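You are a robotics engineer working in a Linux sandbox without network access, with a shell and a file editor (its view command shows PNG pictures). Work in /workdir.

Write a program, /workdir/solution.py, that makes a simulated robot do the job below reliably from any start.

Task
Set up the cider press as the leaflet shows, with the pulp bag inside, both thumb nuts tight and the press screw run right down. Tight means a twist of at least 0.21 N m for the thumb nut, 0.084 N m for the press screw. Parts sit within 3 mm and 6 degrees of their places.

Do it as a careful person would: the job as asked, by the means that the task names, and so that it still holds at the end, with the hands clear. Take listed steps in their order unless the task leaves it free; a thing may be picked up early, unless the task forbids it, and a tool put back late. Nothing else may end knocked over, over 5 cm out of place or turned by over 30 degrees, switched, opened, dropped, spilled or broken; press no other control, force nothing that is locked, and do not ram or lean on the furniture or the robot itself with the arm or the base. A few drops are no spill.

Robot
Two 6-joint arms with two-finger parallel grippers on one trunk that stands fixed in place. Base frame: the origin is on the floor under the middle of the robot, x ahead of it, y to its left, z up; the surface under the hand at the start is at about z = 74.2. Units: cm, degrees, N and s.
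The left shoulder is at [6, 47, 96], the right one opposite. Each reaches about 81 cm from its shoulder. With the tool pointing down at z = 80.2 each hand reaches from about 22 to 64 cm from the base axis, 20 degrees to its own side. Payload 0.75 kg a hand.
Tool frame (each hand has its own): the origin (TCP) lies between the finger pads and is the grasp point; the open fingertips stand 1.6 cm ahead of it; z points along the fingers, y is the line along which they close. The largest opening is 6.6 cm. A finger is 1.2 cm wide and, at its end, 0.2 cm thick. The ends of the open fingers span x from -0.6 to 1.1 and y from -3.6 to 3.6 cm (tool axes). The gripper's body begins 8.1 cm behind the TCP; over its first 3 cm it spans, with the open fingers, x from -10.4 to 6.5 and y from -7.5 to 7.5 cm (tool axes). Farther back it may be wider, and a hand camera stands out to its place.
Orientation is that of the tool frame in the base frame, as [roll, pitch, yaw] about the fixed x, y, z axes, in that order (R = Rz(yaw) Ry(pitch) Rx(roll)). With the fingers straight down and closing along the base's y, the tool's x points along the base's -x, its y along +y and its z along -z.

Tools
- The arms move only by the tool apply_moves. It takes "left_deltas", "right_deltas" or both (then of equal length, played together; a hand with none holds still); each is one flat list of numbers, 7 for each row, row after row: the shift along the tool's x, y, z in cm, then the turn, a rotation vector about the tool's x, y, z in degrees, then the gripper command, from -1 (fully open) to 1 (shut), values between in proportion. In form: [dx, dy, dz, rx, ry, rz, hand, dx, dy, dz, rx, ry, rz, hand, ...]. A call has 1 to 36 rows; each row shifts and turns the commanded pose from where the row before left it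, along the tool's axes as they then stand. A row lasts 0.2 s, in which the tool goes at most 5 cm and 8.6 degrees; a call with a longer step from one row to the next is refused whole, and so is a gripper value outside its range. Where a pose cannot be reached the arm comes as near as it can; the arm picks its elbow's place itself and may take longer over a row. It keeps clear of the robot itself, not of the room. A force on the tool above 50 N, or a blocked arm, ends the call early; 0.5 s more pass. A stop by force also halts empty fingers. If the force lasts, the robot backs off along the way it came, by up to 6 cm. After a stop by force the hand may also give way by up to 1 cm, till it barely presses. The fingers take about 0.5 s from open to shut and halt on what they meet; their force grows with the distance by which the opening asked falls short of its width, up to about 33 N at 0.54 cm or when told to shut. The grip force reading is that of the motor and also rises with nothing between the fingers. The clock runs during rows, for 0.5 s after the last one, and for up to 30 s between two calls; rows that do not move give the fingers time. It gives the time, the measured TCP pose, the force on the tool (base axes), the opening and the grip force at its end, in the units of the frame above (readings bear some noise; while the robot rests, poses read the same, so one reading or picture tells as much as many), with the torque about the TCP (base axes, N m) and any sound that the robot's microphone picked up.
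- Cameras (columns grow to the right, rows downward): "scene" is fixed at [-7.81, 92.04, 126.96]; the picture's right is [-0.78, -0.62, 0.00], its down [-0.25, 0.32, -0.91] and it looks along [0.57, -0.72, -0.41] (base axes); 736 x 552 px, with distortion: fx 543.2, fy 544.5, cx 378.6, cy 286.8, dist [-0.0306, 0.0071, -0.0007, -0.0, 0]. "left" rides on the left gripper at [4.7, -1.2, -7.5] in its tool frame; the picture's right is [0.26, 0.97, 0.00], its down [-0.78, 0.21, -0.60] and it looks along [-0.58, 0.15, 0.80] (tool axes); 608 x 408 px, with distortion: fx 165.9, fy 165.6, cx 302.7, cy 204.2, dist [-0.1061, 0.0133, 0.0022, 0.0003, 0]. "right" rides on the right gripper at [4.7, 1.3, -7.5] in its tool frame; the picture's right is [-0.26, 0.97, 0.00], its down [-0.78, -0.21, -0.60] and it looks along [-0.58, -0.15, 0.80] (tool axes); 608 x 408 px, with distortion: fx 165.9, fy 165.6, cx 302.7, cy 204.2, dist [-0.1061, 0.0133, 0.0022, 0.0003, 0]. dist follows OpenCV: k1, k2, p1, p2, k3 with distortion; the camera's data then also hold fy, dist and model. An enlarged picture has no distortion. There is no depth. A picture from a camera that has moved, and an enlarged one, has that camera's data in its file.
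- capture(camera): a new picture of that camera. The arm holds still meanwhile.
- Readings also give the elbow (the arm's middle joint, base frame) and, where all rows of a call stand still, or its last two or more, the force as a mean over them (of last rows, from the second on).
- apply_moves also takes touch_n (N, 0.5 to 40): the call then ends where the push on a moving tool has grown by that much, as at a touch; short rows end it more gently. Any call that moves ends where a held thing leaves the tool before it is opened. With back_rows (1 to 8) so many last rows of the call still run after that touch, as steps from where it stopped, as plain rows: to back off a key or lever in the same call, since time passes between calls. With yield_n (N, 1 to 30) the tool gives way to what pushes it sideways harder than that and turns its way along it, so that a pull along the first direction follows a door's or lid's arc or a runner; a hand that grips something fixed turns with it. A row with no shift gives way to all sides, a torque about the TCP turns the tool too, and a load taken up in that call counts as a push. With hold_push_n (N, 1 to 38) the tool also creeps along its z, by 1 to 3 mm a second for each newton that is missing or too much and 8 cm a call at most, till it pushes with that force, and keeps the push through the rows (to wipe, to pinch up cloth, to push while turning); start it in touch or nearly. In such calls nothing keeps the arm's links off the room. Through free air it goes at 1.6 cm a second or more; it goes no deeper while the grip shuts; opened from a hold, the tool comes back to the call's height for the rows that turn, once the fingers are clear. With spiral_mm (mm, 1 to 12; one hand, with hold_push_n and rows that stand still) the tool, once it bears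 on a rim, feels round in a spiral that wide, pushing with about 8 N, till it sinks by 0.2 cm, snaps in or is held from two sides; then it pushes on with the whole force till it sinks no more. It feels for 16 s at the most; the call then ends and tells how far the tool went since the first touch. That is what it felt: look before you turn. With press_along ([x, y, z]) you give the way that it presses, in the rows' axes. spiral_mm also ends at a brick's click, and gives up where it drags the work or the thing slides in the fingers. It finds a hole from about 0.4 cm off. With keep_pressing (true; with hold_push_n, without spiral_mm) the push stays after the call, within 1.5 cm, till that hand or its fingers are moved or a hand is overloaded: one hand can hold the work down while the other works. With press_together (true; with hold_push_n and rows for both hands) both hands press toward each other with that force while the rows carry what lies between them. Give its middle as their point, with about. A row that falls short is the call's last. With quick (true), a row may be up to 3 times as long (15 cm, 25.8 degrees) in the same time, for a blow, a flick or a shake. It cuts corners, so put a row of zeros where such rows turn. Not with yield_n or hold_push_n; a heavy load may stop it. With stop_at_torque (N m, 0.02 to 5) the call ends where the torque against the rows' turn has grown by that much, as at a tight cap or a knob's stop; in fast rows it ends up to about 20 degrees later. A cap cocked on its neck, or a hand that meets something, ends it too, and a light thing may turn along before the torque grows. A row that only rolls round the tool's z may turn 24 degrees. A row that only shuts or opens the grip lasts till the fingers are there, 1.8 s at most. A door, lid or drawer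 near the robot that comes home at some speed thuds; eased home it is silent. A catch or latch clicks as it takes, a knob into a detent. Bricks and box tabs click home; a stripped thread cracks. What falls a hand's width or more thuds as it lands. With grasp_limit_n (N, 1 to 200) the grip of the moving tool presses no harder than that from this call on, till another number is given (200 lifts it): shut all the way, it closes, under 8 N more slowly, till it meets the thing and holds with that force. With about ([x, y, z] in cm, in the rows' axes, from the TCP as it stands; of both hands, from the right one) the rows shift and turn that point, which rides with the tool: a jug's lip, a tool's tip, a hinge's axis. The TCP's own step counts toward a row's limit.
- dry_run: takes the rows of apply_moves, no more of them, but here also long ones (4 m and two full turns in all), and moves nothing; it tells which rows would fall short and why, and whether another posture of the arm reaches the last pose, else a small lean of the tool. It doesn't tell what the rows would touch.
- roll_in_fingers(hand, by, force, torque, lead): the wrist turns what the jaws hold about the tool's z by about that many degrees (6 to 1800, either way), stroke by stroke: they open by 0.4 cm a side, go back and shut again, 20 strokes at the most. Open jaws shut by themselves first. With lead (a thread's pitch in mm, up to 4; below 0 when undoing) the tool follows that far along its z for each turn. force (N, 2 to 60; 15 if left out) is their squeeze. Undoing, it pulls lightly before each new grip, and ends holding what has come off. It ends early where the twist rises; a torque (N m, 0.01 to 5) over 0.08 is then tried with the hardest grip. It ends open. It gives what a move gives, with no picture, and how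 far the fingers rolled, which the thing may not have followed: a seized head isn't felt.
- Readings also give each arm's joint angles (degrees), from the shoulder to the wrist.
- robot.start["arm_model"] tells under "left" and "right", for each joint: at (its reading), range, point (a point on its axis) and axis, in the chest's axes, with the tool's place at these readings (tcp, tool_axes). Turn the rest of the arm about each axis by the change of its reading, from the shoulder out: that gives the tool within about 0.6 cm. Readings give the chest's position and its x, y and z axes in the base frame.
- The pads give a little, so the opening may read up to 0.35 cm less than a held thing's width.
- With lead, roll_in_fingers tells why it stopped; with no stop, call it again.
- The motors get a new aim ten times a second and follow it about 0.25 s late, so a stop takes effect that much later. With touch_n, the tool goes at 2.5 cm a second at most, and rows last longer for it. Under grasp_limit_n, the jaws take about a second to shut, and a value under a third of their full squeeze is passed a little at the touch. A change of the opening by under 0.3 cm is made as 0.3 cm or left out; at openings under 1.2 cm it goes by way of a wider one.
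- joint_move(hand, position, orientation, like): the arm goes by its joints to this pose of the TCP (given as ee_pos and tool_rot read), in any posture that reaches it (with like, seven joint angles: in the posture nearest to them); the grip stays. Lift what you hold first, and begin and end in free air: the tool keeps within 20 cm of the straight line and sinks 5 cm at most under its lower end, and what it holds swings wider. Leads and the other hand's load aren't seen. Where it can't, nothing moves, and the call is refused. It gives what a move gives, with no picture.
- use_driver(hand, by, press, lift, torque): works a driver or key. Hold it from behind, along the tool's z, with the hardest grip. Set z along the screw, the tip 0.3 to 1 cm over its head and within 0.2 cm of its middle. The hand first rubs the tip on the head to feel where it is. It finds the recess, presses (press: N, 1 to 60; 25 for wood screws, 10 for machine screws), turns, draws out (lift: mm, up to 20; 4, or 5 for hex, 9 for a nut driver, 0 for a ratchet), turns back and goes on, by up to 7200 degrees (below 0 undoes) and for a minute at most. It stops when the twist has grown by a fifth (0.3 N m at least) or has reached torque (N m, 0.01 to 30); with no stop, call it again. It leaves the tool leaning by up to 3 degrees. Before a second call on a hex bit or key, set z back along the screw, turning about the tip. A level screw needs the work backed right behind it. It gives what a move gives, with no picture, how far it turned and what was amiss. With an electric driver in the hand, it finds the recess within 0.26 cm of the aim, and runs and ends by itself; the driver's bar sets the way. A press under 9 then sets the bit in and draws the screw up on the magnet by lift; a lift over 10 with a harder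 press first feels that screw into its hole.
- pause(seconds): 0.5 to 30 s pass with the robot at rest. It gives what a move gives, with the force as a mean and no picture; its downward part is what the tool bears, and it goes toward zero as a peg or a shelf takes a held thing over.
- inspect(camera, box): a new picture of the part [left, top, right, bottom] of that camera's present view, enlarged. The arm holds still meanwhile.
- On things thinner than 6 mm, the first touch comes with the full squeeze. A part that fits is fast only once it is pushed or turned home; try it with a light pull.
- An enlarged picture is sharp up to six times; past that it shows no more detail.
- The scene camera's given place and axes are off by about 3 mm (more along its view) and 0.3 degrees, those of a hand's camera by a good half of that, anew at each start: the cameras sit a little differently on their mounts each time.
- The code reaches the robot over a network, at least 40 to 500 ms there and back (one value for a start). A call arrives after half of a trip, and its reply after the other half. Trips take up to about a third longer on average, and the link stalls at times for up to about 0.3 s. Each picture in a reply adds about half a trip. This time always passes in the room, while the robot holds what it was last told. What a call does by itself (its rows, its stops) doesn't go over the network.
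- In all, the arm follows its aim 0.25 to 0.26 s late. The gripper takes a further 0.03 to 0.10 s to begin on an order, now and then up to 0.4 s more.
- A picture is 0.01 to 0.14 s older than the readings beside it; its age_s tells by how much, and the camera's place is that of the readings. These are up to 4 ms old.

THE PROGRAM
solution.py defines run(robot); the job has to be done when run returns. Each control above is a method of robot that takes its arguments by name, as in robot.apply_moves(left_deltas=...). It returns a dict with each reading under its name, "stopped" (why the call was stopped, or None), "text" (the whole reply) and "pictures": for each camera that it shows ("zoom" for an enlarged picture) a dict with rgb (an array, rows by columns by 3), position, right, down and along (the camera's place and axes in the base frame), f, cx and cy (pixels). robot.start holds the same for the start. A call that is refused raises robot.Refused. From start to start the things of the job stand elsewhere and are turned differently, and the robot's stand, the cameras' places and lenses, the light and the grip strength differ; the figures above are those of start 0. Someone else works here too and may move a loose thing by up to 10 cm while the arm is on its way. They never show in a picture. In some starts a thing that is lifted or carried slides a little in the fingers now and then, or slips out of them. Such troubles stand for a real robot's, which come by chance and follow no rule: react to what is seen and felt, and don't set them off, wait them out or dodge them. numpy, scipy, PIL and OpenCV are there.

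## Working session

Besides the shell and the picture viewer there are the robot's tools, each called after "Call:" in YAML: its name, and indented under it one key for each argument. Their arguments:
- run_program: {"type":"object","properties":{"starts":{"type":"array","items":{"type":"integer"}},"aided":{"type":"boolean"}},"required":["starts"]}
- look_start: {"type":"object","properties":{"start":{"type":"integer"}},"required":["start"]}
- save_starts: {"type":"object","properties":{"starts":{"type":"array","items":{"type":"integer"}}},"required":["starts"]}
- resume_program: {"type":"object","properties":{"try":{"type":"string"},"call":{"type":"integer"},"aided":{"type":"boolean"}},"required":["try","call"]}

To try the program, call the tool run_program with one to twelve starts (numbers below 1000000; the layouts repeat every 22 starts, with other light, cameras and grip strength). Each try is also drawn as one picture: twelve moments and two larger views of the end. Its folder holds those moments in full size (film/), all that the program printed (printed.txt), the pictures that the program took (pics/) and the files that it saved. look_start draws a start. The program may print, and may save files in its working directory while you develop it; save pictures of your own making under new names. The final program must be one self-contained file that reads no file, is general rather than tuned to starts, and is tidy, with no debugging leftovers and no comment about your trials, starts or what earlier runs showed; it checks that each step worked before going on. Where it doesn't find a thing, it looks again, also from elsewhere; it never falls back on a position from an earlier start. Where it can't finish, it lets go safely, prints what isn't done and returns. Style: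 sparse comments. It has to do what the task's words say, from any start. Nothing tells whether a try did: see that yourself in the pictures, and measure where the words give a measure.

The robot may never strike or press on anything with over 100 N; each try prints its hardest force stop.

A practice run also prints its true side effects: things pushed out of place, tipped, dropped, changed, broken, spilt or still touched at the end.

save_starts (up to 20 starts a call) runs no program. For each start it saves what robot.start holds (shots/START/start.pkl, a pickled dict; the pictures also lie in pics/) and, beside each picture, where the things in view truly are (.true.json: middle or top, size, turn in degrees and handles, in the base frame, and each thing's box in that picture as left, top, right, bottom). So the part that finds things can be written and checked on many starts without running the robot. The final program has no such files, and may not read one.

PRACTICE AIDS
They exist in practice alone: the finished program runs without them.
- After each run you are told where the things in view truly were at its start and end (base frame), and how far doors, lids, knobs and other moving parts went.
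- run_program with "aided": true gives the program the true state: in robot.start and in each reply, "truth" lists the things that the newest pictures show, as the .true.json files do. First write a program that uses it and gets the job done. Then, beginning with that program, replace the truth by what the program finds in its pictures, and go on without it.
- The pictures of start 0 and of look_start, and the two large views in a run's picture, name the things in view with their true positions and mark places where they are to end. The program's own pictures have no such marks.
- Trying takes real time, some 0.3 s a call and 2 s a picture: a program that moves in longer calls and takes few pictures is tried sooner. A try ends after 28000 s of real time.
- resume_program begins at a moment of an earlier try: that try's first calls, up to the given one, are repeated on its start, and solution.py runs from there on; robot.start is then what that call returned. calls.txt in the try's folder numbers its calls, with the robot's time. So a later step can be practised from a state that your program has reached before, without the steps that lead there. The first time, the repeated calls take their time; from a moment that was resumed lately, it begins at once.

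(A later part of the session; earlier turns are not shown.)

```bash
cd /workdir && cat src/f_arm.py src/g_find.py
```

```text
# ---------------------------------------------------------------- arms

class Arm:
    """Joints, as read: waist, shoulder, elbow, forearm, wrist, roll. Poses are true ones, as far as known."""

    OFFSETS = [1.0, 0.7, 0.8, 2.5, 2.5, 5.0]
    FLEX = [0.04, 0.08, 0.08, 0.12, 0.16, 0.2]
    MOUNT = [0.17] * 3 + [0.2] * 3
    FOOT = [0.35] * 3 + [0.4, 0.4, 0]
    PLAY = np.array([0.2, 0.75, 0.45, 0.15, 0.25, 0.18])
    SAG = np.array([0, -0.45, 0.05, 0, 0, 0])

    def __init__(self, robot, belief, side):
        self.robot, self.belief, self.side = robot, belief, side
        model = robot.start["arm_model"][side]
        self.limits = np.delete(model["range"], 2, 0)
        shoulder, elbow, wrist = (np.array(model["point"][k]) for k in (1, 3, 5))
        self.shoulder = shoulder + robot.start["chest position"]
        self.links = norm(elbow - shoulder), norm(wrist - elbow), norm(model["tcp"] - wrist)
        self.bend = model["at"][3] - angle(elbow - shoulder, wrist - elbow)
        self.offsets, self.flex, self.mount, self.foot = map(belief.grow, (self.OFFSETS, self.FLEX, self.MOUNT, self.FOOT))
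        self.play = self.PLAY
        self.read(robot.start)
        self.command, self.way, self.grip, self.held = self.q + self.SAG, np.zeros(6), -1.0, 0.0
        self.wide = View(robot.start["pictures"][side])
        self.lens = inv(self.fk(self.q)) @ self.wide.T
        belief.arms.append(self)

    def chain(self, q):
        upper = rz(q[0]) @ turn([0, q[1] + self.bend, 0])
        fore = upper @ turn([0, q[2] - self.bend, 0]) @ rz(q[3])
        R = fore @ turn([0, q[4], 0]) @ rz(q[5])
        elbow = self.shoulder + self.links[0] * upper[:, 2]
        wrist = elbow + self.links[1] * fore[:, 2]
        return (frame(R, wrist + self.links[2] * R[:, 2]), np.array([self.shoulder] * 2 + [elbow] + [wrist] * 3),
                np.array([UP, upper[:, 1], upper[:, 1], fore[:, 2], fore[:, 1], R[:, 2]]))

    def fk(self, q):
        return self.chain(q)[0]

    def ik(self, T, flipped):
        a, b, c = self.links
        w = T[:3, 3] - c * T[:3, 2] - self.shoulder
        fold = np.arccos(np.clip((w @ w - a * a - b * b) / (2 * a * b), -1, 1))
        lean = angle(w, UP) - np.arctan2(b * np.sin(fold), a + b * np.cos(fold)) / RAD
        R = (rz(heading(w)) @ turn([0, lean + fold / RAD, 0])).T @ T[:3, :3]
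        sign = -1 if flipped else 1
        return np.array([heading(w), lean - self.bend, fold / RAD + self.bend,
                         heading(sign * R[:, 2]), sign * angle(R[:, 2], UP), heading(sign * R[2] * [-1, 1, 0])])

    def error(self):
        return self.belief.x[self.offsets] + self.belief.x[self.flex]

    def seat(self):
        return nudge(shift(*self.shoulder), self.belief.x[self.foot]) @ shift(*-self.shoulder)

    def joints_for(self, T, like=None):
        """Joint angles with the wrist bent the same way as in like, or else the way that leaves more room."""
        flips = (False, True) if like is None else [like[4] < 0]
        return max((wrap(self.ik(inv(self.seat()) @ T, flipped) - self.error()) for flipped in flips),
                   key=lambda q: min(self.room(q) - 15 * (q[4] < 0), 25) + 5 * (q[4] * self.q[4] > 0))

    def room(self, q, wrist=12):
        """Degrees to spare before a joint's end, the straight elbow or the straight wrist."""
        return min((q - self.limits[:, 0]).min(), (self.limits[:, 1] - q).min(), q[2] - self.bend - 16, abs(q[4]) - wrist)

    def pose(self, q=None):
        return self.seat() @ self.fk((self.q if q is None else q) + self.error())

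    def twist(self):
        _, points, hinges = self.chain(self.q + self.error())
        J = np.zeros((6, len(self.belief.x)))
        J[:, self.offsets] = J[:, self.flex] = np.c_[np.cross(points, hinges) * RAD, hinges].T
        J[:, self.foot] = twists(np.eye(3), self.shoulder)
        return J

    def camera(self):
        return self.pose() @ nudge(self.lens, self.belief.x[self.mount])

    def camera_twist(self):
        J = self.twist()
        J[:, self.mount] = twists(self.pose()[:3, :3], self.camera()[:3, 3])
        return J

    def read(self, reply):
        side = self.side
        R = Rotation.from_euler("xyz", reply[side + "_tool_rot"], degrees=True).as_matrix()
        self.q = self.ik(frame(R, reply[side + "_ee_pos"]), reply[side + "_joint angles"][5] < 0)
        self.opening, self.force = reply[side + "_opening"], np.array(reply[side + "_wrist_force"])
        self.torque = -float(R[:, 2] @ reply[side + "_moment"])

    def call(self, control, **arguments):
        before = self.q
        reply = getattr(self.robot, control)(**arguments)
        for arm in self.belief.arms:
            arm.read(reply)
        self.belief.fade(self.flex, 0.99 * np.exp(-norm(self.q - before) / 60), self.FLEX)
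        if reply["stopped"] or "out of reach" in reply["text"]:
            reply["stopped"] = reply["stopped"] or "out of reach"
            self.lose_command()
        for arm in self.belief.arms:
            for part in arm.load():
                if arm.grip > 0.99 and arm.opening < 0.6 * arm.held:
                    part.put(None, shift(z=-self.belief.table) @ part.pose(), np.zeros(6))
                    part.known = False
                    raise Dropped(f"the {part.name} slipped from the {arm.side} hand")
        return reply

    def picture(self, points=None, margin=0.0):
        """A picture, enlarged around the points if there are any."""
        if points is None:
            shot = self.robot.capture(camera=self.side)["pictures"][self.side]
        else:
            self.wide.T = self.camera()
            uv, size = self.wide.project(points), self.wide.size
            low, high = np.clip(uv.min(0) - margin, 0, size), np.clip(uv.max(0) + margin, 0, size)
            half = size / 2 * np.clip(((high - low) / size).max(), 0.17, 1)
            middle = np.clip((low + high) / 2, half, size - half)
            box = [int(v) for v in np.r_[middle - half, middle + half]]
            shot = self.robot.inspect(camera=self.side, box=box)["pictures"]["zoom"]
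        view = View(shot)
        self.q = self.ik(view.T @ inv(self.lens), self.q[4] < 0)
        view.T = self.camera()
        return view

    def rows(self, command):
        A, B = self.fk(self.command), self.fk(command)
        step = inv(A) @ B
        n = int(max(norm(step[:3, 3]) / 4.8, norm(turn_of(step[:3, :3])) / 8.3)) + 1
        if n > 1:
            return [v for c in np.linspace(self.command, command, n + 1)[1:] for v in self.rows(c)]
        self.command = command
        return [float(v) for v in (*step[:3, 3], *turn_of(step[:3, :3]), self.grip)]

    def follow(self, path, free=True, **options):
        """Runs through joint angles, each command leading by the joint's friction."""
        rows, held, first = [], self.q.copy(), self.way.copy()
        for q in path:
            moves = np.abs(q - held) > np.where((q - held) * self.way > 0, 0, 0.06)
            way = np.where(moves, np.sign(q - held), self.way)
            turns = way != self.way
            if (self.play * turns).max() > 0.3 and norm(q - held) < 2:
                rows += self.rows(np.where(turns, held + self.SAG + 0.8 * way * self.play, self.command))
            self.way, held = way, np.where(moves, q, held)
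            rows += self.rows(np.where(moves, q + self.SAG + way * self.play, self.command))
        start, reply = self.q, None
        for k in range(0, len(rows), 7 * 36):
            reply = self.call("apply_moves", **{self.side + "_deltas": rows[k:k + 7 * 36]}, **options)
            if reply["stopped"]:
                return reply["stopped"]
        if free:
            travel = np.abs(self.q - start)
            over = np.clip((self.q - held) * self.way, -0.3, 0.3) * (first * self.way < 0) * (travel < 8)
            self.play = np.clip(self.play - 0.05 * over, 0.6 * self.PLAY, 1.7 * self.PLAY)
            lead = np.clip(self.command - self.q - self.SAG, -self.play, self.play)
            lead = np.where((self.q - start) * self.way > 0.3, self.way * self.play, lead)
            self.command = self.command + np.minimum(0.6 + travel / 20, 1) * (self.q + self.SAG + lead - self.command)
        return None

    def lose_command(self):
        self.command, self.way = self.q + self.SAG, np.zeros(6)

    @staticmethod
    def eased(length):
        """Shares of a way that takes this many rows at full speed, with a soft start and end."""
        n = int(np.ceil(length + min(2.5 * np.sqrt(length), 2.5)))
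        speed = np.minimum(np.minimum(np.arange(1, n + 1) / 2, np.arange(n, 0, -1) / 3.5), 1)
        return np.cumsum(speed) / speed.sum()

    def line(self, T, speed=3.0, start=None):
        start = self.q if start is None else start
        A = self.pose(start)
        d = gap(A, T)
        return [self.joints_for(nudge(A, t * d), start) for t in self.eased(max(norm(d[:3]), norm(d[3:]) / 2, 1e-3) / speed)]

    def arc(self, q, start=None):
        start = self.q if start is None else start
        poses = [self.fk(start + t * (q - start)) for t in np.linspace(0, 1, 6)]
        steps = np.array([gap(A, B) for A, B in zip(poses, poses[1:])])
        length = 5 * max(np.linalg.norm(steps[:, :3], axis=1).max() / 4, np.linalg.norm(steps[:, 3:], axis=1).max() / 7.5)
        return [start + t * (q - start) for t in self.eased(max(length, 1e-3))]

    def glide(self, T, speed=3.0, **options):
        path = self.line(T, speed)
        if np.abs(np.diff([self.q] + path, axis=0)).max() > 60:
            raise Trouble(f"the {self.side} wrist cannot follow")
        return self.follow(path, **options)

    def off(self, T, point=(0, 0, 0)):
        d = gap(self.pose() @ shift(*point), T @ shift(*point))
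        return norm(d[:3]) + 0.1 * norm(d[3:])

    def settle(self, T, tolerance=0.15, point=(0, 0, 0)):
        for _ in range(4):
            if self.off(T, point) < tolerance:
                break
            self.glide(T, 1.0)

    def fingers(self, opening, **options):
        self.grip = float(np.clip(1 - opening / 3.3, -1, 1))
        self.call("apply_moves", **{self.side + "_deltas": [0] * 6 + [self.grip]}, **options)

    def roll(self, to, step=23.5, **options):
        """Turns the last joint alone; tells whether it was stopped."""
        by = to - self.command[5]
        n = int(abs(by) / step) + 1
        self.command, self.way[5] = np.r_[self.command[:5], to], np.sign(by)
        rows = [0, 0, 0, 0, 0, float(by / n), self.grip] * n
        return bool(self.call("apply_moves", **{self.side + "_deltas": rows}, **options)["stopped"])

    def spare(self, T):
        return self.room(self.joints_for(T))

    def stretch(self, point):
        """Centimetres to spare with the hand straight down at this point."""
        return 0.962 * sum(self.links[:2]) - norm(point + self.links[2] * UP - self.shoulder)

    def within(self, T):
        """The pose, drawn toward the shoulder as far as it takes to reach it."""
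        inward = unit(flat(self.shoulder - T[:3, 3]))
        for _ in range(25):
            if self.joints_for(T)[2] - self.bend > 20:
                break
            T = moved(T, inward)
        return T

    def aimed(self, point, tilt, swerve=0.0, roll=0.0):
        """The hand's axes for pointing down at a point, tilted away from the shoulder."""
        return rz(heading(point - self.shoulder) + swerve) @ turn([0, 180 - tilt, 0]) @ rz(swerve + roll)

    def lookout(self, point, distance, tilt=0.0, swerve=0.0, roll=0.0):
        """A pose within reach from which the camera sees the point along the fingers."""
        for more in range(0, 50, 5):
            R = self.aimed(point, tilt + more, swerve, roll)
            T = frame(R, point - distance * R[:, 2] - R @ self.lens[:3, 3])
            if self.spare(T) > 5:
                break
        return self.within(T)

    def load(self):
        return [part for part in self.belief.parts if part.known and part.parent is self]

    def shape(self, opening=None):
        """Points of the hand and, unless an opening is given, of what it holds; in its own frame."""
        spread = [0, (self.opening if opening is None else opening) / 2, 0]
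        return np.concatenate([FINGER_CLOUD + spread, (FINGER_CLOUD + spread) * [1, -1, 1], BODY_CLOUD]
                              + [part.body(part.local()) for part in self.load() if opening is None])

    def distance(self, P):
        T, points, hinges = self.chain(self.q + self.error())
        P = at(inv(self.seat()), P)
        along = np.clip((P - points[2]) @ hinges[3], 0, self.links[1])
        forearm = np.linalg.norm(P - points[2] - along[:, None] * hinges[3], axis=1).min() - 4
        local = at(inv(T), P)
        return min(forearm, *(solid.distance(local).min() for solid in finger_solids(self.opening) + BODY))


# ---------------------------------------------------------------- finding things

# Mean and spread of log brightness, log red/green and log green/blue, against the table's colour.
COLOURS = {NOTHING: ([-0.1, 0, 0], [0.3, 0.025, 0.05]), DARK: ([-1.4, -0.38, 0.13], [0.6, 0.13, 0.1]),
           RED: ([-0.75, 0.65, 0.05], [0.4, 0.2, 0.2]), WOOD: ([-0.7, 0.19, 0.3], [0.4, 0.08, 0.13]),
           CLOTH: ([-0.3, 0.05, 0.2], [0.25, 0.05, 0.1]), RACK: ([-1.4, 0.21, 0.14], [0.5, 0.08, 0.13]),
           BRASS: ([-0.5, 0.19, 0.85], [0.45, 0.12, 0.35]), STEEL: ([-0.25, -0.06, -0.09], [0.45, 0.05, 0.07]),
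           UNKNOWN: ([-1, 0, 0], [1.2, 0.3, 0.3])}
BENCH = np.array([[18.0, -60.0], [82.0, 68.0]])


class Sight:
    """A view with what fills it: the open table, known things or the hands."""

    def __init__(self, arm, view):
        self.view, self.table = view, arm.belief.table
        grid = np.mgrid[2:view.size[1]:5, 2:view.size[0]:5][::-1].transpose(1, 2, 0)
        uv = grid.reshape(-1, 2)
        self.rays, self.open = view.rays(uv), np.ones(grid.shape[:2], np.float32)
        self.cover(arm.belief.placed(arm))
        ground = view.on_level(uv, self.table)[:, :2]
        bare = (self.open.ravel() > 0) & np.all((ground > BENCH[0] + 8) & (ground < BENCH[1] - 8), 1)
        self.soft = cv2.blur(view.rgb, (3, 3))
        rgb = self.soft[uv[:, 1], uv[:, 0]][bare if bare.sum() > 50 else slice(None)] + 4.0
        light = rgb.sum(1)
        self.white = np.median(rgb[light >= 0.7 * np.percentile(light, 80)], 0)

    def cover(self, placed):
        self.open *= first_hit(placed, self.view.T[:3, 3], self.rays)[2].reshape(self.open.shape) < 0

    def open_at(self, P, uv):
        ahead = (P - self.view.T[:3, 3]) @ self.view.T[:3, 2] > 8
        return ahead & (self.view.sample(self.open, (uv - 2) / 5) > 0.99)

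    def table_votes(self, P):
        """1 where these points look like the bare table, -1 where they don't, 0 where they aren't seen."""
        uv = self.view.project(P)
        light = self.view.sample(self.soft, uv).sum(-1) > 0.55 * self.white.sum()
        return self.open_at(P, uv) * np.where(light, 1, -1)

    def evidence(self, uv):
        """For each material, how likely it is that these pixels show it."""
        r, g, b = np.moveaxis(np.log((self.view.sample(self.soft, uv) + 4.0) / self.white), -1, 0)
        colour = np.stack([(r + g + b) / 3, r - g, g - b], -1).astype(np.float32)
        odds = {material: (1 + (((colour - np.float32(mean)) / np.float32(spread)) ** 2).sum(-1) / 6) ** -4.5 / np.prod(spread)
                for material, (mean, spread) in COLOURS.items()}
        total = sum(odds.values())
        return {material: np.float32(o / total) for material, o in odds.items()}

    def likeness(self, part, T):
        """How well the colours agree with the part standing at T."""
        uv = self.view.project(part.body(T))
        uv = uv[self.view.inside(uv)]
        if len(uv) < 10:
            return 0.0
        material = first_hit([(part.solids, T, part.belief.scale)], self.view.T[:3, 3], self.view.rays(uv))[1]
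        evidence = self.evidence(uv)
        hits = [evidence[m][material == m] for m in set(material) & set(COLOURS) - {NOTHING, UNKNOWN}]
        return float(np.concatenate(hits).mean()) if hits else 0.0

    def candidates(self, part, zone, count=3):
        """The best poses for the part, by its outline and colours in the picture redrawn from above."""
        scale = part.belief.scale
        z, density = self.table + part.level * scale, 3.0
        rest = part.sized(part.rest)
        size = np.linalg.norm(part.body(rest)[:, :2], axis=1).max() + 1.5
        xs, ys = (np.arange(zone[0][k] - size, zone[1][k] + size, 1 / density) for k in (0, 1))
        P = np.stack([*np.meshgrid(xs, ys), np.full((len(ys), len(xs)), z)], -1)
        uv = self.view.project(P)
        clear = np.float32(self.open_at(P, uv))
        chart = View(dict(rgb=self.view.sample(self.view.rgb, uv), f=400 * density, cx=len(xs) // 2, cy=len(ys) // 2,
                          right=[1, 0, 0], down=[0, 1, 0], along=UP, position=[0, 0, -400]))
        evidence = {m: e * clear for m, e in self.evidence(uv).items()}
        clear = cv2.erode(clear, np.ones((3, 3)))
        edges, faces = self.template(part, rest, size)
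        reach = int(size * density) + 1
        best, best_yaw = np.zeros((2, len(ys) - 2 * reach, len(xs) - 2 * reach), np.float32)
        for yaw in np.arange(0, part.period or 1, min(90 / size, 10)):
            R = rz(yaw)[:2, :2]
            marks = [(p, chart.edge_map(round((way + yaw) / 22.5), sign, 1, clear), 1 / len(edges)) for p, way, sign in edges]
            score = np.zeros_like(best)
            for p, image, weight in marks + [(p, evidence[material], weight) for p, material, weight in faces]:
                u, v = np.round(R @ p * density).astype(int) + reach
                score += np.float32(weight) * image[v:v + best.shape[0], u:u + best.shape[1]]
            best_yaw[score > best], best = yaw, np.maximum(score, best)
        found = []
        for _ in range(count):
            _, score, _, (u, v) = cv2.minMaxLoc(best)
            found.append((score, frame(rz(best_yaw[v, u]), [xs[u + reach], ys[v + reach], 0]) @ rest))
            cv2.circle(best, (u, v), int(0.6 * size * density), 0, -1)
        return found

    @staticmethod
    def template(part, rest, size):
        """Edges (place, direction, sign) and faces (place, material, weight) of the part seen from above."""
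        scale = part.belief.scale
        placed, eye = [(part.solids, rest, scale)], np.array([0, 0, 400.0])
        above = View(dict(rgb=np.zeros((300, 300, 3), np.uint8), f=3200, cx=150, cy=150,
                          right=[1, 0, 0], down=[0, -1, 0], along=-UP, position=eye))
        trace = Trace(above, placed, 0, 3)
        P = at(rest, trace.p * scale)
        level = np.flatnonzero(np.abs(P[:, 2] - part.level * scale) < 1.5)
        edges = [(P[i, :2], -heading(trace.normal[i]), int(trace.sign[i])) for i in level[::len(level) // 60 + 1]]
        P = np.random.default_rng(0).uniform(-size, size, (3000, 3)) * [1, 1, 0]
        P = P[np.linalg.norm(P, axis=1) < size]
        far, material, owner = first_hit(placed, eye, (P - eye) / 400)
        on = np.flatnonzero(np.isin(material, list(COLOURS)) & (np.abs(400 - far - part.level * scale) < 3.5))[:60]
        away = np.linalg.norm(P[:, None] - P[owner >= 0][:400], axis=2).min(1)
        around = np.flatnonzero((owner < 0) & (away > 0.8) & (away < 2.2))[:30]
        main = np.bincount(material[on]).argmax()
        return edges, ([(P[i, :2], material[i], 1 / len(on)) for i in on]
                       + [(P[i, :2], main, -0.7 / len(around)) for i in around])
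```

```bash
cd /workdir && cat src/h_bench.py src/j_job.py
```

```text
# ---------------------------------------------------------------- moving, looking and handling

ON_TABLE = np.array([0.7, 0.7, 0.2, 0.4, 0.4, 4.0])
IN_HAND = np.array([0.15, 0.06, 0.15, 1.0, 1.5, 1.0])


def downward(p, tilt=0.0, way=0.0):
    return frame(rz(way) @ turn([0, 180 - tilt, 0]), p)


def about(limit, step):
    return sorted(range(-limit, limit + 1, step), key=abs)


def cells(P):
    """Where points lie on a chart of the table, 1 cm a cell."""
    return tuple(np.moveaxis(np.clip(np.round(P[..., :2]).astype(int) + [0, 70], 0, [99, 149]), -1, 0))


def distances(P):
    chart = np.ones((100, 150), np.uint8)
    chart[cells(P)] = 0
    return cv2.distanceTransform(chart, cv2.DIST_L2, 5)


class Bench:
    def __init__(self, robot):
        self.belief = belief = Belief(74.2)
        self.left, self.right = Arm(robot, belief, "left"), Arm(robot, belief, "right")
        self.base = Part(belief, "base", base_solids(), 4.4, 180)
        self.rack = Part(belief, "rack", rack_solids(), 2.0, 180)
        self.staves = [Part(belief, "stave", stave_solids(), 0, 180) for _ in SLOTS]
        self.hoop = Part(belief, "hoop", hoop_solids(), HOOP_HEIGHT)
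        self.bag = Part(belief, "bag", bag_solids(), 9.6)
        self.plate = Part(belief, "plate", plate_solids(), 0.8)
        self.beam = Part(belief, "beam", beam_solids(), BEAM_HEIGHT, 180)
        self.nuts = [Part(belief, "nut", nut_solids(), NUT_HEIGHT) for _ in range(2)]
        self.screw = Part(belief, "screw", screw_solids(), 1.3, 360, frame(turn([85, 0, 0]), 1.4 * UP))
        self.holder = Part(belief, "holder", holder_solids(), 3.73, 90)
        self.top, self.back = None, np.inf

    table = property(lambda self: self.belief.table)
    scale = property(lambda self: self.belief.scale)

    def other(self, arm):
        return self.left if arm is self.right else self.right

    def clearance(self, arm, T, ignore=(), opening=None, sweep=(0,)):
        P = at(T, arm.shape(opening))
        P = np.concatenate([P + d for d in sweep])
        things = [part for part in self.belief.parts if part.known and part.parent is not arm] + [self.other(arm)]
        leaflet = np.maximum(self.back + 0.55 * (P[:, 2] - self.table) - P[:, 0], 14 - P[:, 1])
        return min(P[:, 2].min() - self.table + 1, P[:, 0].min() - 11, leaflet.min() + 1,
                   *(thing.distance(P) for thing in things if thing not in ignore))

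    def merit(self, arm, T, ignore=(), opening=None):
        """0 for a pose with room to come and go, falling below -10 for one that is out of reach or touches something."""
        q = arm.joints_for(T)
        spare = arm.room(q)
        if spare < 0:
            return spare - 100
        clear = self.clearance(arm, T, ignore, opening, (0, 3 * UP, 8 * UP, -5 * T[:3, 2]))
        return 20 * min(clear - 0.5, 0) + min(clear - 2, 0) + min(spare - 20, 0) / 10 - abs(q[5]) / 150

    def travel(self, arm, T, ignore=()):
        """Goes to T by the lowest way that keeps clear of everything."""
        start = arm.pose()
        ends = [(E[:3, 3], self.clearance(arm, E, ignore)) for E in (start, T)]
        level, best = max(start[2, 3], T[2, 3]), (-np.inf, None)
        for lift in (None, 0, 4, 8, 12, 17, 23):
            A, B = (E if lift is None else arm.within(moved(E, (level + lift - E[2, 3]) * UP)) for E in (start, T))
            path = arm.line(A) if norm(A[:3, 3] - start[:3, 3]) > 0.5 else []
            path += arm.arc(arm.joints_for(B, arm.joints_for(T)), path[-1] if path else None)
            path += arm.line(T, start=path[-1]) if norm(B[:3, 3] - T[:3, 3]) > 0.5 else []
            if np.abs(np.diff([arm.q] + path, axis=0)).max() > 60:
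                continue
            worst = min(0, min(arm.room(q, 0) for q in path) + 3)
            for E in map(arm.pose, path):
                wanted = min(3.0, *(0.8 * clear - 0.2 + 0.25 * norm(E[:3, 3] - p) for p, clear in ends))
                worst = min(worst, self.clearance(arm, E, ignore) - wanted)
            best = max(best, (worst, path), key=lambda choice: choice[0])
            if worst >= 0:
                break
        if best[0] < -2 or ends[1][1] < 0:
            raise Trouble(f"no clear way for the {arm.side} arm")
        if arm.follow(best[1]):
            raise Trouble(f"the {arm.side} arm was stopped")

    def park(self, arm, aside=35):
        T = downward([26, aside * np.sign(arm.shoulder[1]), self.table + 34], 0, -90 * (aside < 35))
        if arm.off(T) > 3:
            self.travel(arm, T)

    def look(self, arm, parts, points=None, needed=0.4):
        """Takes a close picture and fits the parts; tells whether the first of them is there."""
        view = arm.picture(parts[0].body() if points is None else points, 14)
        return self.belief.observe(arm, view, parts, needed)[parts[0]] >= needed

    def calibrate(self):
        """Finds the base and learns each arm's errors from a round of looks at it."""
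        belief, base = self.belief, self.base
        self.park(self.right)
        for arm, side in ((self.left, 1), (self.right, -1)):
            self.travel(arm, downward([36, 3 + 6 * side, 106], 28, -12 * side))
            if not base.known:
                self.find_base(arm)
            spread, views = belief.P.copy(), []
            for distance, tilt, swerve, roll in ((42, 30, 0, 0), (36, 28, 0, 25), (34, 30, 30, 65), (34, 30, -30, 10),
                                                 (32, 20, -20, -50), (32, 15, 0, -95), (34, 42, 15, -20)):
                self.travel(arm, arm.lookout(base.point(z=5), distance, tilt, swerve * side, roll * side))
                views.append((arm.picture(at(base.pose(), circle(11, 8, 4)), 12), arm.q))
                belief.best_fit(arm, views[-1][0], [base], arm.offsets, about(8 * (len(views) < 3), 4))
            belief.P, shares = spread, []
            for view, arm.q in views:
                belief.fade(arm.flex, 0.4, arm.FLEX)
                shares.append(belief.observe(arm, view, [base])[base])
            if np.median(shares) < 0.6:
                raise Trouble("the base does not show clearly")
            self.park(arm)

    def find_base(self, arm):
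        for _ in range(3):
            sight = Sight(arm, arm.picture())
            score, T = sight.candidates(self.base, BENCH, 1)[0]
            if score > 0.7:
                self.base.put(None, T, [3, 3, 0.01, 0.05, 0.05, 6])
                if self.belief.best_fit(arm, sight.view, [self.base], self.base.slot, range(0, 180, 12)) > 0.6:
                    return
            self.base.known = False
            self.travel(arm, moved(arm.pose(), [0, 14 if arm.pose()[1, 3] < 12 else -26, 0]))
        raise Trouble("the base is not to be seen")

    def survey(self, arm):
        """Wide pictures of the arm's half of the table."""
        sights, side = [], np.sign(arm.shoulder[1])
        for x, y, tilt in ((32, 10, 8), (50, 16, 38), (52, 36, 38), (31, 40, 6)):
            self.travel(arm, arm.within(downward([x, y * side, self.table + 31], tilt)))
            sights.append(Sight(arm, arm.picture()))
        return sights

    def close_view(self, arm, part):
        middle = part.body().mean(0)
        size = np.linalg.norm(part.body() - middle, axis=1).max()
        poses = [arm.lookout(middle, 17 + 1.2 * size + back, tilt, swerve)
                 for back in (0, 6, 12) for tilt, swerve in ((12, 0), (22, 50), (22, -50))]
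        seen = [np.mean(first_hit(self.belief.placed(arm)[:-2], at(T, arm.lens[:3, 3]), part.body() - at(T, arm.lens[:3, 3]))[2]
                        == [p for p in self.belief.parts if p.known].index(part)) for T in poses]
        merits = [self.merit(arm, T) + 4 * share - 0.1 * k for k, (T, share) in enumerate(zip(poses, seen))]
        self.travel(arm, poses[int(np.argmax(merits))])

    def confirm(self, arm, part, T):
        """Looks closely at where the part seems to lie, and keeps it there if it does."""
        belief = self.belief
        self.lay(part, T)
        self.close_view(arm, part)
        x, P = belief.x.copy(), belief.P.copy()
        view = arm.picture(part.body(), 16)
        share = belief.best_fit(arm, view, [part], part.slot, about(90, 6) if part is self.base else about(8 * (part.period > 0), 4))
        view.T = arm.camera()
        likeness = Sight(arm, view).likeness(part, part.pose())
        log("confirm", part.name, part.point(), share, likeness)
        if share < 0.45 or likeness < 0.2:
            belief.x, belief.P, part.known = x, P, False
        return part.known

    def lay(self, part, T):
        sigma = ON_TABLE * [1, 1, 1, 1, 1, part.period > 0]
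        part.put(None, T, [0.7, 0.7, 0.25, 6, 6, 5] if part is self.screw else sigma)
        if part is self.rack:
            for stave, slot in zip(self.staves, SLOTS):
                stave.put(part, part.sized(slot), [0.08, 0.08, 0.05, 1.0, 1.0, 1.5])

    def pick_out(self, part, sights, zone=BENCH):
        """Tries the likeliest places for the part in the sights."""
        found = sorted((c for sight in sights for c in sight.candidates(part, zone)), key=lambda c: -c[0])
        tried = []
        for score, T in found:
            if score > 0.6 and len(tried) < 4 and all(norm(T[:3, 3] - p) > 2.5 for p in tried):
                tried.append(T[:3, 3])
                arm = self.left if T[1, 3] > -6 else self.right
                if self.other(arm).pose()[1, 3] * np.sign(arm.shoulder[1]) > -28:
                    self.park(self.other(arm))
                log("candidate", part.name, score)
                if self.confirm(arm, part, T):
                    for sight in sights:
                        sight.cover([(part.solids, part.pose(), self.scale)])
                    return True
        return False

    def find_again(self, arm, part):
        """Looks for a part that is not where it was: first around that place, then all over the table."""
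        log("find_again", part.name)
        around = part.point()[:2] + [[-14, -14], [14, 14]]
        middle, part.known = part.body().mean(0), False
        for attempt in range(3):
            if attempt < 2:
                self.travel(arm, arm.lookout(middle, 36, 15, 40 * attempt))
                sights = [Sight(arm, arm.picture())]
            else:
                sights = self.survey(arm)
            if self.pick_out(part, sights, around if attempt < 2 else BENCH):
                return
        raise Trouble(f"the {part.name} is lost")

    def find_kit(self):
        sights = self.survey(self.right)
        self.park(self.right)
        sights += self.survey(self.left)
        for part in (self.beam, self.plate, self.hoop, self.bag, *self.nuts, self.rack, self.screw):
            if not part.known and not self.pick_out(part, sights):
                raise Trouble(f"the {part.name} is not to be found")
        self.pick_out(self.holder, sights, self.screw.point()[:2] + [[-18, -18], [18, 18]])
        P = np.mgrid[0:100, -70:80, 0:1][..., 0].transpose(1, 2, 0) + self.table * UP
        votes = cv2.blur(np.float32(sum(sight.table_votes(P) for sight in sights)), (3, 3))
        self.chart_table(np.uint8(votes > 0))
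        self.park(self.right)

    def chart_table(self, light):
        """Charts the free table: light, of a piece with where the kit lies, and short of the leaflet behind it."""
        known = np.concatenate([part.body()[:, 1::-1] for part in self.belief.parts if part.known]) + [70, 0]
        outline = cv2.convexHull(np.int32(known.round()))
        self.back = max(part.body()[:, 0].max() for part in (self.hoop, self.bag, self.plate)) + 2
        light[int(self.back):, 84:] = 0
        light = cv2.morphologyEx(cv2.fillConvexPoly(light, outline, 1), cv2.MORPH_OPEN, np.ones((7, 7)))
        pieces = cv2.connectedComponents(light)[1]
        self.top = cv2.fillConvexPoly(np.uint8(pieces == pieces[cells(self.base.point())]), outline, 1)

    def on_top(self, P):
        """Whether the table is under all these points."""
        return bool(self.top[cells(P)].all())


# ---------------------------------------------------------------- the job

STAVE_SIDE = Grip((0, 0, STAVE_LENGTH - 6.5), 0.96, 62, play=2.0)
STAVE_TOP = Grip((0, 0, STAVE_LENGTH - 0.3), 0.96, 15, way=180, play=2.0)
SCREW_HUB = Grip((0, 0, 0), 2.6, ahead=0.8)
BASKET_TOP = POCKET_FLOOR + STAVE_LENGTH + 0.23


class Job(Hands):
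    def lack(self, T):
        """Centimetres by which the left arm falls short of the work on a base at T."""
        points = [*circle(5.33, 10, RING_TOP + STAVE_LENGTH + 1), (-POST, 0, STUD_TOP + 3), (POST, 0, STUD_TOP + 3),
                  (0, 0, POST_TOP + 2.8 + SCREW_LENGTH)]
        return -min(map(self.left.stretch, at(T, np.array(points) * self.scale)))

    def mount(self, part, seat, depth, marks=(), push=0.4):
        """Lowers the part in the left hand to its seat on the base, lets go and checks it."""
        left, base = self.left, self.base
        self.lower(left, part, lambda: base.pose() @ base.sized(seat), depth * self.scale, [base, *marks], push)
        self.let_go(left, part, base, [0.15, 0.15, 0.3, 1.5, 1.5, 2])
        seen = self.look(left, [part, base])
        log("mounted", part.name, seen, part.local()[:3, 3] / self.scale - seat[:3, 3], part.local()[:3, 2] / RAD)

    def take(self, part, seat, depth):
        goal = self.base.pose() @ self.base.sized(seat)
        self.pick(self.left, part, lambda: self.plan_grip(self.left, part, GRIPS[part.name], goal, depth + 1.5)[1])

    def rank(self, stave):
        """The stave's place along the rack, counted from the right."""
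        return stave.start[0, 3] * np.sign(self.rack.pose()[1, 0])

    def fit_stave(self, pocket):
        self.park(self.left, 16)
        stave = min((stave for stave in self.staves if stave.parent is self.rack), key=self.rank)
        self.pick(self.right, stave, lambda: STAVE_SIDE, lift=3.5)
        self.hand_over(self.right, self.left, stave, STAVE_TOP)
        self.travel(self.right, moved(self.right.pose(), [0, -10, 0]))
        self.mount(stave, pocket @ shift(z=POCKET_FLOOR), RING_TOP - POCKET_FLOOR)

    def fit_hoop(self):
        seat = shift(z=BASKET_TOP - HOOP_HEIGHT)
        self.take(self.hoop, seat, 1.63)
        self.mount(self.hoop, seat, 1.63)

    def fit_bag(self):
        seat = shift(z=2.3)
        self.take(self.bag, seat, BASKET_TOP - 2.3)
        self.mount(self.bag, seat, BASKET_TOP - 2.3, [self.hoop])

    def fit_plate(self):
        seat = shift(z=11.9)
        self.take(self.plate, seat, BASKET_TOP - 11.9)
        self.mount(self.plate, seat, BASKET_TOP - 11.9, [self.hoop])

    def fit_beam(self):
        seat = shift(z=POST_TOP)
        self.take(self.beam, seat, STUD_TOP - POST_TOP)
        self.mount(self.beam, seat, STUD_TOP - POST_TOP)

    def run_down(self, part, grip, seat, stroke, lift, torque):
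        """Turns the part in the left hand onto its thread, stroke by stroke, until it bears the torque."""
        left, base = self.left, self.base
        G = grip.pose(self.scale)
        for count in range(40):
            start = left.q[5]
            stopped = left.roll(start + stroke, 12, stop_at_torque=torque)
            log("stroke", part.name, count, stopped, left.q[5] - start, left.torque, left.opening, left.force, left.pose()[:3, 3])
            if stopped:
                for _ in range(6):
                    left.roll(left.command[5] + 2)
                    log("probe", left.command[5] - left.q[5], left.q[5], left.torque)
                    if left.torque > torque + 0.2:
                        break
                left.roll(left.q[5])
            now = inv(base.pose()) @ part.pose()
            part.put(base, frame(rz(heading(now[:3, 0])), flat(seat[:3, 3]) * self.scale + now[2, 3] * UP),
                     [0.05, 0.05, 0.2, 0.7, 0.7, 8 * (part.period > 0)])
            left.fingers(grip.opening(self.scale))
            if lift:
                left.glide(moved(left.pose(), lift * UP), 1.5)
            if stopped:
                return
            left.roll(start)
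            self.look(left, [part, self.beam])
            log("height", part.local()[:3, 3] / self.scale)
            T = part.pose() @ G
            T = T @ frame(rz(wrap(start - left.joints_for(T)[5]) if not part.period else
                             180 * round(wrap(start - left.joints_for(T)[5]) / 180)))
            self.close_in(left, T, tolerance=0.15)
            if not self.attach(left, part, inv(part.pose()) @ T, grip.width):
                raise Trouble(f"the {part.name} cannot be gripped again")
            left.glide(moved(left.pose(), -0.15 * UP), 1.0, free=False)

    def fit_nut(self, nut, side):
        left, base = self.left, self.base
        seat = shift(side * POST, 0, STUD_TOP - 0.6)
        self.fetch(left, nut, lambda: GRIPS["nut"][:1])
        self.lower(left, nut, lambda: base.pose() @ base.sized(seat), 0.6, [base, self.beam], 0.3, roll=-150)
        self.run_down(nut, low_grip(0, 0.25, 2.9, 0), seat, 300, 0, 0.25)
        left.glide(left.within(moved(left.pose(), 3 * UP)))

    def fit_screw(self):
        left, right, base, screw = self.left, self.right, self.base, self.screw
        seat = shift(z=POST_TOP + 1.84 - 0.6 + SCREW_LENGTH)
        self.fetch(right, screw, lambda: self.screw_grips(True, [0]))
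        self.hand_over(right, left, screw, SCREW_HUB)
        self.park(right)
        self.lower(left, screw, lambda: base.pose() @ base.sized(seat), 0.6, [self.beam], 0.3, foot=(0, 0, -SCREW_LENGTH), roll=-90)
        self.run_down(screw, SCREW_HUB, seat, 180, 2.2, 0.12)
        left.glide(left.within(moved(left.pose(), 3 * UP)))
```

```bash
cd /workdir && cat src/i_hands.py
```

```text
class Grip:
    """A hold on a part: the point between the pads, how far ahead of the TCP it lies, and the hand's axes."""

    def __init__(self, point, width, tilt=0.0, ahead=0.0, way=0.0, play=1.8, lie=np.eye(3)):
        self.point, self.width, self.tilt, self.ahead, self.play = point, width, tilt, ahead, play
        self.axes = lie.T @ downward(point, tilt, way)[:3, :3]

    def pose(self, scale):
        return frame(self.axes, np.multiply(self.point, scale)) @ shift(z=-self.ahead)

    def opening(self, scale):
        return min(self.width * scale + self.play, 6.6)


def low_grip(y, floor, width, tilt):
    """A grip whose fingertips just clear the floor."""
    return Grip((0, y, floor + 0.25 + 0.6 * np.cos(tilt * RAD) + np.sin(tilt * RAD)), width, tilt, 1.05)


TILTS = (0, 15, 30)
GRIPS = {"nut": [low_grip(0, 0, 2.9, tilt) for tilt in TILTS],
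         "plate": [low_grip(0, 0.85, 4.28, tilt) for tilt in TILTS],
         "beam": [low_grip(0, 0, 2.92, tilt) for tilt in TILTS],
         "hoop": [low_grip(y, 0.65, 1.65, tilt) for tilt in TILTS for y in (-5.6, 5.6)],
         "bag": [low_grip(0, 9.7, 1.9, tilt) for tilt in (*TILTS, 42)]}


class Hands(Bench):
    def best_turn(self, arm, part, T, G, opening, rise=3.0, ignore=(), roll=None):
        """Merit and pose of the best of the part's like turns at T, for a hand that holds it at G."""
        choices = []
        for a in range(0, 360, part.period or 20 if roll is None else 5):
            E = T @ frame(rz(a)) @ G
            merit = self.merit(arm, E, (part, *ignore), opening)
            merit -= 0 if roll is None else abs(arm.joints_for(E)[5] - roll)
            choices.append((merit + min(arm.spare(moved(E, rise * UP)) - 5, 0), T @ frame(rz(a))))
        return max(choices, key=lambda choice: choice[0])

    def plan_grip(self, arm, part, grips, goal=None, rise=3.0, ignore=()):
        """Merit and grip for taking the part from where it is, and for setting it at the goal."""
        choices = []
        for grip in grips:
            G, opening = grip.pose(self.scale), grip.opening(self.scale)
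            merit = self.best_turn(arm, part, part.pose(), G, opening)[0] - grip.tilt / 25
            if goal is not None:
                merit += self.best_turn(arm, part, goal, G, grip.width + 0.8, rise, ignore)[0]
            choices.append((merit, grip))
        return max(choices, key=lambda choice: choice[0])

    def close_in(self, arm, T, point=(0, 0, 0), tolerance=0.1, way=UP):
        """Comes down to T in shrinking steps, until the point of the hand is over its place."""
        arm.glide(moved(T, 0.6 * way), 1.5)
        for _ in range(6):
            arm.glide(T, 1.0)
            miss = at(T, point) - at(arm.pose(), point)
            log("close_in", miss, gap(arm.pose(), T)[3:])
            if norm(miss - 0.7 * way * (miss @ way)) < tolerance:
                break

    def attach(self, arm, part, G, width):
        """Shuts the hand on the part, which the pads centre; tells whether it is held."""
        arm.fingers(0)
        log("grip", part.name, arm.opening, width * self.scale)
        if not -0.65 < arm.opening - width * self.scale < 0.35:
            return False
        slip = gap(G, inv(part.pose()) @ arm.pose())
        across = G[:3, 1]
        slip = np.r_[slip[:3] - across * (slip[:3] @ across), across * (slip[3:] @ across)]
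        part.put(arm, inv(nudge(G, slip)), IN_HAND)
        arm.held = arm.opening
        return True

    def reach_for(self, arm, part, choose, back):
        """Sights the part from close by; gives the grip that choose() names and the hand's pose in the part's frame."""
        for _ in range(3):
            grip = choose()
            G, opening = grip.pose(self.scale), grip.opening(self.scale)
            merit, T = self.best_turn(arm, part, part.pose(), G, opening)
            if merit < -12:
                raise Trouble(f"the {arm.side} hand cannot get at the {part.name}")
            hold = inv(part.pose()) @ T @ G
            arm.grip = 1 - opening / 3.3
            self.travel(arm, arm.within(T @ G @ shift(z=-back)))
            if self.sight(arm, part) and norm((part.pose() @ hold - T @ G)[:3, 3]) < 1.5:
                return grip, hold
        raise Trouble(f"the {part.name} does not show clearly")

    def sight(self, arm, part):
        """Checks on the part from where the hand is; if it is gone, finds it again and says no."""
        if self.look(arm, [part] + [part.parent] * isinstance(part.parent, Part), needed=0.45):
            return True
        self.find_again(arm, part.parent if isinstance(part.parent, Part) else part)
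        return False

    def pick(self, arm, part, choose, back=5.0, lift=3.0):
        for _ in range(3):
            grip, hold = self.reach_for(arm, part, choose, back)
            T = part.pose() @ hold
            way = -T[:3, 2] if grip.tilt > 60 else UP
            self.close_in(arm, moved(T, 2.2 * way), tolerance=0.2, way=way)
            if not self.sight(arm, part):
                continue
            T = part.pose() @ hold
            self.close_in(arm, T, (0, 0, 1), 0.12, way)
            if arm.off(T) < 0.7 and self.attach(arm, part, hold, grip.width):
                arm.glide(moved(arm.pose(), lift * UP), 1.2)
                return
            arm.fingers(grip.opening(self.scale))
            arm.glide(arm.within(moved(arm.pose(), back * way)), 1.5)
        raise Trouble(f"the {part.name} cannot be taken")

    def let_go(self, arm, part, parent, sigma, play=0.8, rise=4.0):
        ground = shift(z=self.table) if parent is None else parent.pose()
        part.put(parent, inv(ground) @ part.pose(), sigma)
        arm.fingers(arm.held + play)
        arm.glide(arm.within(moved(arm.pose(), rise * UP)), 1.5)

    def lower(self, arm, part, goal, depth, marks, push=0.4, ignore=(), foot=(0, 0, 0), roll=None):
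        """Lowers the held part to goal(), a seat this deep; gives how far it stayed above it."""
        T = self.best_turn(arm, part, goal(), inv(part.local()), arm.held + 0.8, depth + 1.5, ignore, roll)[1]
        twist = inv(goal()) @ T

        def hand(height):
            return moved(goal() @ twist @ inv(part.local()), height * UP)

        self.travel(arm, arm.within(hand(depth + 2.0)))
        for attempt in range(7):
            part.doubt(IN_HAND / 2)
            for height in (depth + 1.0, depth + 0.3):
                self.look(arm, [part, *marks], np.r_[part.body(), part.body(goal())])
                self.close_in(arm, hand(height), at(part.local(), foot), 0.3 if height > depth + 0.5 else 0.08)
            arm.glide(hand(max(depth - 0.9, -push)), 0.5, free=False)
            short = (at(part.pose(), foot) - at(goal() @ twist, foot))[2]
            log("lower", part.name, attempt, short, depth, gap(arm.pose(), hand(short)), arm.force)
            if short < depth - 0.45 or depth < 0.5:
                arm.glide(hand(-push), 0.7, free=False)
                short = (part.point() - goal()[:3, 3])[2]
                log("seated", part.name, short, gap(arm.pose(), hand(short)), arm.force)
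                return short
            arm.glide(hand(depth + 1.0), 1.0)
        raise Trouble(f"the {part.name} does not go in")

    def set_down(self, arm, part, spot):
        self.lower(arm, part, lambda: shift(z=self.table) @ spot, 0, [], 0.25)
        self.let_go(arm, part, None, ON_TABLE)
        self.lay(part, spot)
        self.sight(arm, part)

    def meeting(self, giver, taker, part, G):
        """Where both hands have room to hold the part, and the taker's pose in its frame."""
        H, choices = inv(part.local()), []
        level = rz(-heading(H[:3, 2]))
        for hold in (G, frame(rz(180)) @ G):
            apart = min(solid.distance(at(inv(H) @ hold, taker.shape(4))).min() for solid in BODY)
            for x, y, way in ((28, 2, 100), (28, -3, 100), (28, 2, 80), (24, -3, 90), (32, 0, 70)):
                for lean in (0, 15, 30):
                    R = rz(way) @ turn([0, lean, 0]) @ level
                    T = frame(R, [x, y, self.table + 30] - R @ hold[:3, 3])
                    merit = self.merit(giver, T @ H, [taker]) + self.merit(taker, T @ hold, [giver, part])
                    choices.append((merit + 10 * min(apart - 2, taker.spare(T @ hold @ shift(z=-6)) - 4, 0), T, hold))
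        return max(choices, key=lambda choice: choice[0])[1:]

    def hand_over(self, giver, taker, part, grip):
        """The giver holds the part at a place between the arms, and the taker grips it there."""
        place, G = self.meeting(giver, taker, part, grip.pose(self.scale))
        taker.grip = 1 - grip.opening(self.scale) / 3.3
        self.park(taker, 16)
        self.travel(giver, place @ inv(part.local()))
        self.travel(taker, part.pose() @ G @ shift(z=-5.5))
        part.doubt(IN_HAND * 2)
        for back in (2.6, 0):
            if not self.look(taker, [part]):
                raise Trouble(f"the {part.name} does not show in the {giver.side} hand")
            self.close_in(taker, part.pose() @ G @ shift(z=-back), tolerance=0.3 if back else 0.12)
        if not self.attach(taker, part, G, grip.width):
            taker.fingers(grip.opening(self.scale))
            taker.glide(taker.pose() @ shift(z=-7))
            raise Trouble(f"the {taker.side} hand missed the {part.name}")
        giver.fingers(giver.held + 2.2)
        giver.glide(giver.pose() @ shift(z=-7))

    def grips(self, part):
        return self.screw_grips(True) + self.screw_grips(False) if part is self.screw else GRIPS[part.name]

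    def screw_grips(self, by_shank, tilts=(0, 15, 30, 45, 56)):
        """Grips across the shank or the bar of the screw as it lies."""
        T, grips = self.screw.pose(), []
        points = [(0, 0, z) for z in (-6, -7.5, -4.8, -8.7)] if by_shank else [(x, 0, 0) for x in (2.9, -2.9, 3.6, -3.6)]
        for point in points:
            for tilt in tilts:
                for way in heading(T[:3, 2 * by_shank]) + np.array([0, 180]):
                    p = self.screw.point(*point)
                    p[2] = max(p[2], self.table + low_grip(0, 0, 0, tilt).point[2])
                    grips.append(Grip(at(inv(T), p) / self.scale, 1.04 if by_shank else 0.73, tilt, 1.05, way, 1.3, T[:3, :3]))
        return grips

    def spot_for(self, part, user, barred=np.inf):
        """A free place for the part, as near as there is one from which the user's hand can take it."""
        others = np.concatenate([p.body() for p in self.belief.parts if p.known and p is not part])
        upright = part in (*self.nuts, self.screw)
        edge = cv2.distanceTransform(self.top, cv2.DIST_L2, 5)
        room = np.minimum(np.minimum(distances(others) - 2.2 - upright, barred - 2.5), edge - 2)
        grid = np.mgrid[20:70, -55:65, 0:1].reshape(3, -1).T
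        spare = np.array([user.stretch(p + (self.table + 3) * UP) for p in grid])
        grid = grid[(spare > (1 if upright else -4)) & (spare < 30)]
        choices, height = [], part.local()[2, 3] * UP
        for a in about(90, 30) if part.period else (0,):
            R = rz(a) @ part.pose()[:3, :3]
            least = room[cells(grid[:, None] + part.body(frame(R)))].min(1)
            cost = np.linalg.norm(grid - flat(part.point()), axis=1) - 3 * np.minimum(least, 2.5) + abs(a) / 15
            choices += [(c, R, p + height) for c, p in zip(cost[least >= 0], grid[least >= 0])]
        grips = self.grips(part)
        for _, R, p in sorted(choices, key=lambda choice: choice[0])[:120:3]:
            T = frame(R, p + self.table * UP)
            if not upright or self.best_turn(user, part, T, grips[0].pose(self.scale), 5.0)[0] > -6:
                for arm in (user, self.other(user)):
                    if self.plan_grip(arm, part, grips, T)[0] > -9:
                        return arm, part, frame(R, p)
        return None

    def shift_part(self, arm, part, spot):
        self.park(self.other(arm))
        self.pick(arm, part, lambda: self.plan_grip(arm, part, self.grips(part), moved(spot, self.table * UP))[1])
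        self.set_down(arm, part, spot)

    def fetch(self, arm, part, grips):
        """Takes the part by one of grips(); where none will do, it is first laid where one does."""
        if self.plan_grip(arm, part, grips())[0] < -7:
            move = self.spot_for(part, arm)
            if move is None:
                raise Trouble(f"the {part.name} cannot be brought within reach")
            self.shift_part(*move)
        self.park(self.other(arm))
        self.pick(arm, part, lambda: self.plan_grip(arm, part, grips())[1])

    def towed(self, hitch, way):
        """The base's poses, centimetre by centimetre, while its rim is drawn along a line at this bearing."""
        rim, axle = (flat(self.base.point(*r * bearing(hitch))) for r in (RIM, -3.5))
        for _ in range(36):
            along = unit(rim - axle)
            yield frame(rz(heading(along) - hitch), rim - RIM * self.scale * along + self.table * UP)
            rim, axle = rim + bearing(way), rim - (RIM + 3.5) * self.scale * along

    def rim_hold(self, T, hitch, flip):
        """The left hand on the rim of a base at T, leaning as far as its reach demands."""
        tip = at(T, (RIM * bearing(hitch) + 2.6 * UP) * self.scale)
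        for lean in range(0, 26, 2):
            R = turn(lean * bearing(heading(tip - self.left.shoulder) - 90)) @ T[:3, :3]
            E = frame(R, tip) @ downward((0, 0, 1.65), 0, hitch + flip)
            if self.left.spare(moved(E, 3 * UP)) > 6:
                break
        return E

    def tows(self, lack):
        """Ways to draw the base until nothing lacks, the cheapest first, with the parts that must make way."""
        costs = {self.plate: 1.5, self.hoop: 2, self.beam: 2, self.bag: 2, **dict.fromkeys(self.nuts, 1)}
        things = [p for p in self.belief.parts if p.known and p.parent is None and p is not self.base]
        home, now, found = heading(self.left.shoulder - self.base.point()), distances(self.base.body()), []
        for hitch in (*range(-165, -100, 12), *range(-75, -10, 12), *range(15, 80, 12), *range(105, 170, 12)):
            facing = heading(self.base.pose()[:3, 0]) + hitch
            for way in facing + np.arange(-50, 51, 10) if abs(wrap(facing - home)) < 75 else ():
                track = list(self.towed(hitch, way))
                end = next((k for k, T in enumerate(track) if lack(T) < -0.8), None)
                if not end:
                    continue
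                swept = np.concatenate([self.base.body(T) for T in track[1:end + 1]])
                lane = distances(swept)
                blockers = [p for p in things if lane[cells(p.body())].min() < min(2.2, now[cells(p.body())].min())]
                if self.on_top(swept) and all(p in costs for p in blockers):
                    found += [(sum(costs[p] for p in moving) + end / 15 + abs(way - facing) / 40, hitch, track[:end + 1], moving, swept)
                              for moving in (blockers, blockers + [self.bag])[:1 + (self.bag in set(things) - set(blockers))]]
        return sorted(found, key=lambda tow: tow[0])

    def plan_tow(self, lack):
        left, base = self.left, self.base
        aboard = [base, self.right] + [p for p in self.belief.parts if p.parent is base]
        for _, hitch, track, blockers, swept in self.tows(lack):
            choices = []
            for flip in (-90, 90):
                poses = [self.rim_hold(T, hitch, flip) for T in track[::3] + track[-1:]]
                own = min(base.distance(at(E, BODY_CLOUD), T) for E, T in zip(poses, track[::3] + track[-1:]))
                choices.append((min(self.merit(left, E, aboard + blockers, 2.2) for E in poses) + 20 * min(own - 1.2, 0),
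                                flip, np.concatenate([at(E, BODY_CLOUD) for E in poses])))
            merit, flip, hand = max(choices, key=lambda choice: choice[0])
            if merit < -5:
                continue
            moves, places = [], {part: part.start for part in blockers}
            for part in sorted(blockers, key=lambda p: -np.ptp(p.points[:, :2])):
                move = self.spot_for(part, left, distances(np.r_[swept, hand[hand[:, 2] < part.body()[:, 2].max() + 2.5]]))
                if move is None:
                    break
                moves.append(move)
                part.start = move[2]
            for part, start in places.items():
                part.start = start
            if len(moves) == len(blockers):
                return hitch, flip, track, moves
        raise Trouble("the base cannot be brought within reach")

    def draw(self, hitch, flip, track):
        """Draws the base along the track by its rim, making up for the arm's give."""
        left, base = self.left, self.base
        poses = [self.rim_hold(T, hitch, flip) for T in track]
        lead = -1.4 * UP
        stopped = left.follow([left.joints_for(moved(E, min(k / 3, 1) * lead)) for k, E in enumerate(poses)][1:], free=False)
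        for _ in range(3):
            short = flat(gap(left.pose(), poses[-1]))
            log("towed", short, left.force, left.opening, gap(left.pose(), poses[-1])[2:])
            if stopped or not 0.6 < norm(short) < 8 - norm(lead):
                break
            lead += 0.9 * short
            stopped = left.follow([left.joints_for(moved(poses[-1], lead - t * short)) for t in (0.6, 0.3, 0)], free=False)
        base.put(None, moved(track[-1], -self.table * UP), [1.5, 1.5, 0.1, 0.2, 0.2, 5])
        left.glide(left.pose(), 1.0, free=False)

    def tow(self, lack):
        """Draws the base toward the left arm until lack(its pose) is gone."""
        left, base = self.left, self.base
        for _ in range(6):
            if lack(base.pose()) <= 0.5:
                return
            hitch, flip, track, moves = self.plan_tow(lack)
            log("tow", hitch, len(track), track[-1][:3, 3], flip, [(a.side, p.name, s[:2, 3]) for a, p, s in moves])
            for move in moves:
                self.shift_part(*move)
            self.park(self.right)
            left.fingers(2.2)
            self.travel(left, moved(self.rim_hold(base.pose(), hitch, flip), 3.5 * UP))
            if not self.sight(left, base) or norm(base.point() - track[0][:3, 3]) > 1.5:
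                continue
            self.close_in(left, moved(self.rim_hold(base.pose(), hitch, flip), 1.8 * UP), tolerance=0.25)
            self.close_in(left, self.rim_hold(base.pose(), hitch, flip), tolerance=0.25)
            left.fingers(0)
            log("rim", left.opening)
            self.draw(hitch, flip, track)
            left.fingers(2.2)
            left.glide(left.within(moved(left.pose(), 4 * UP)), 1.5)
            left.glide(left.within(moved(left.pose(), 15 * UP)))
            self.close_view(left, base)
            guesses = [gap(track[-1], T @ frame(rz(a))) for T in track[::-3] for a in about(16, 8)]
            self.belief.best_fit(left, left.picture(np.r_[base.body(), base.body(track[0])], 10), [base], base.slot, guesses)
            self.sight(left, base)
            log("base at", base.point(), heading(base.pose()[:3, 0]), heading(track[-1][:3, 0]), lack(base.pose()))
        raise Trouble("the base does not come within reach")
```

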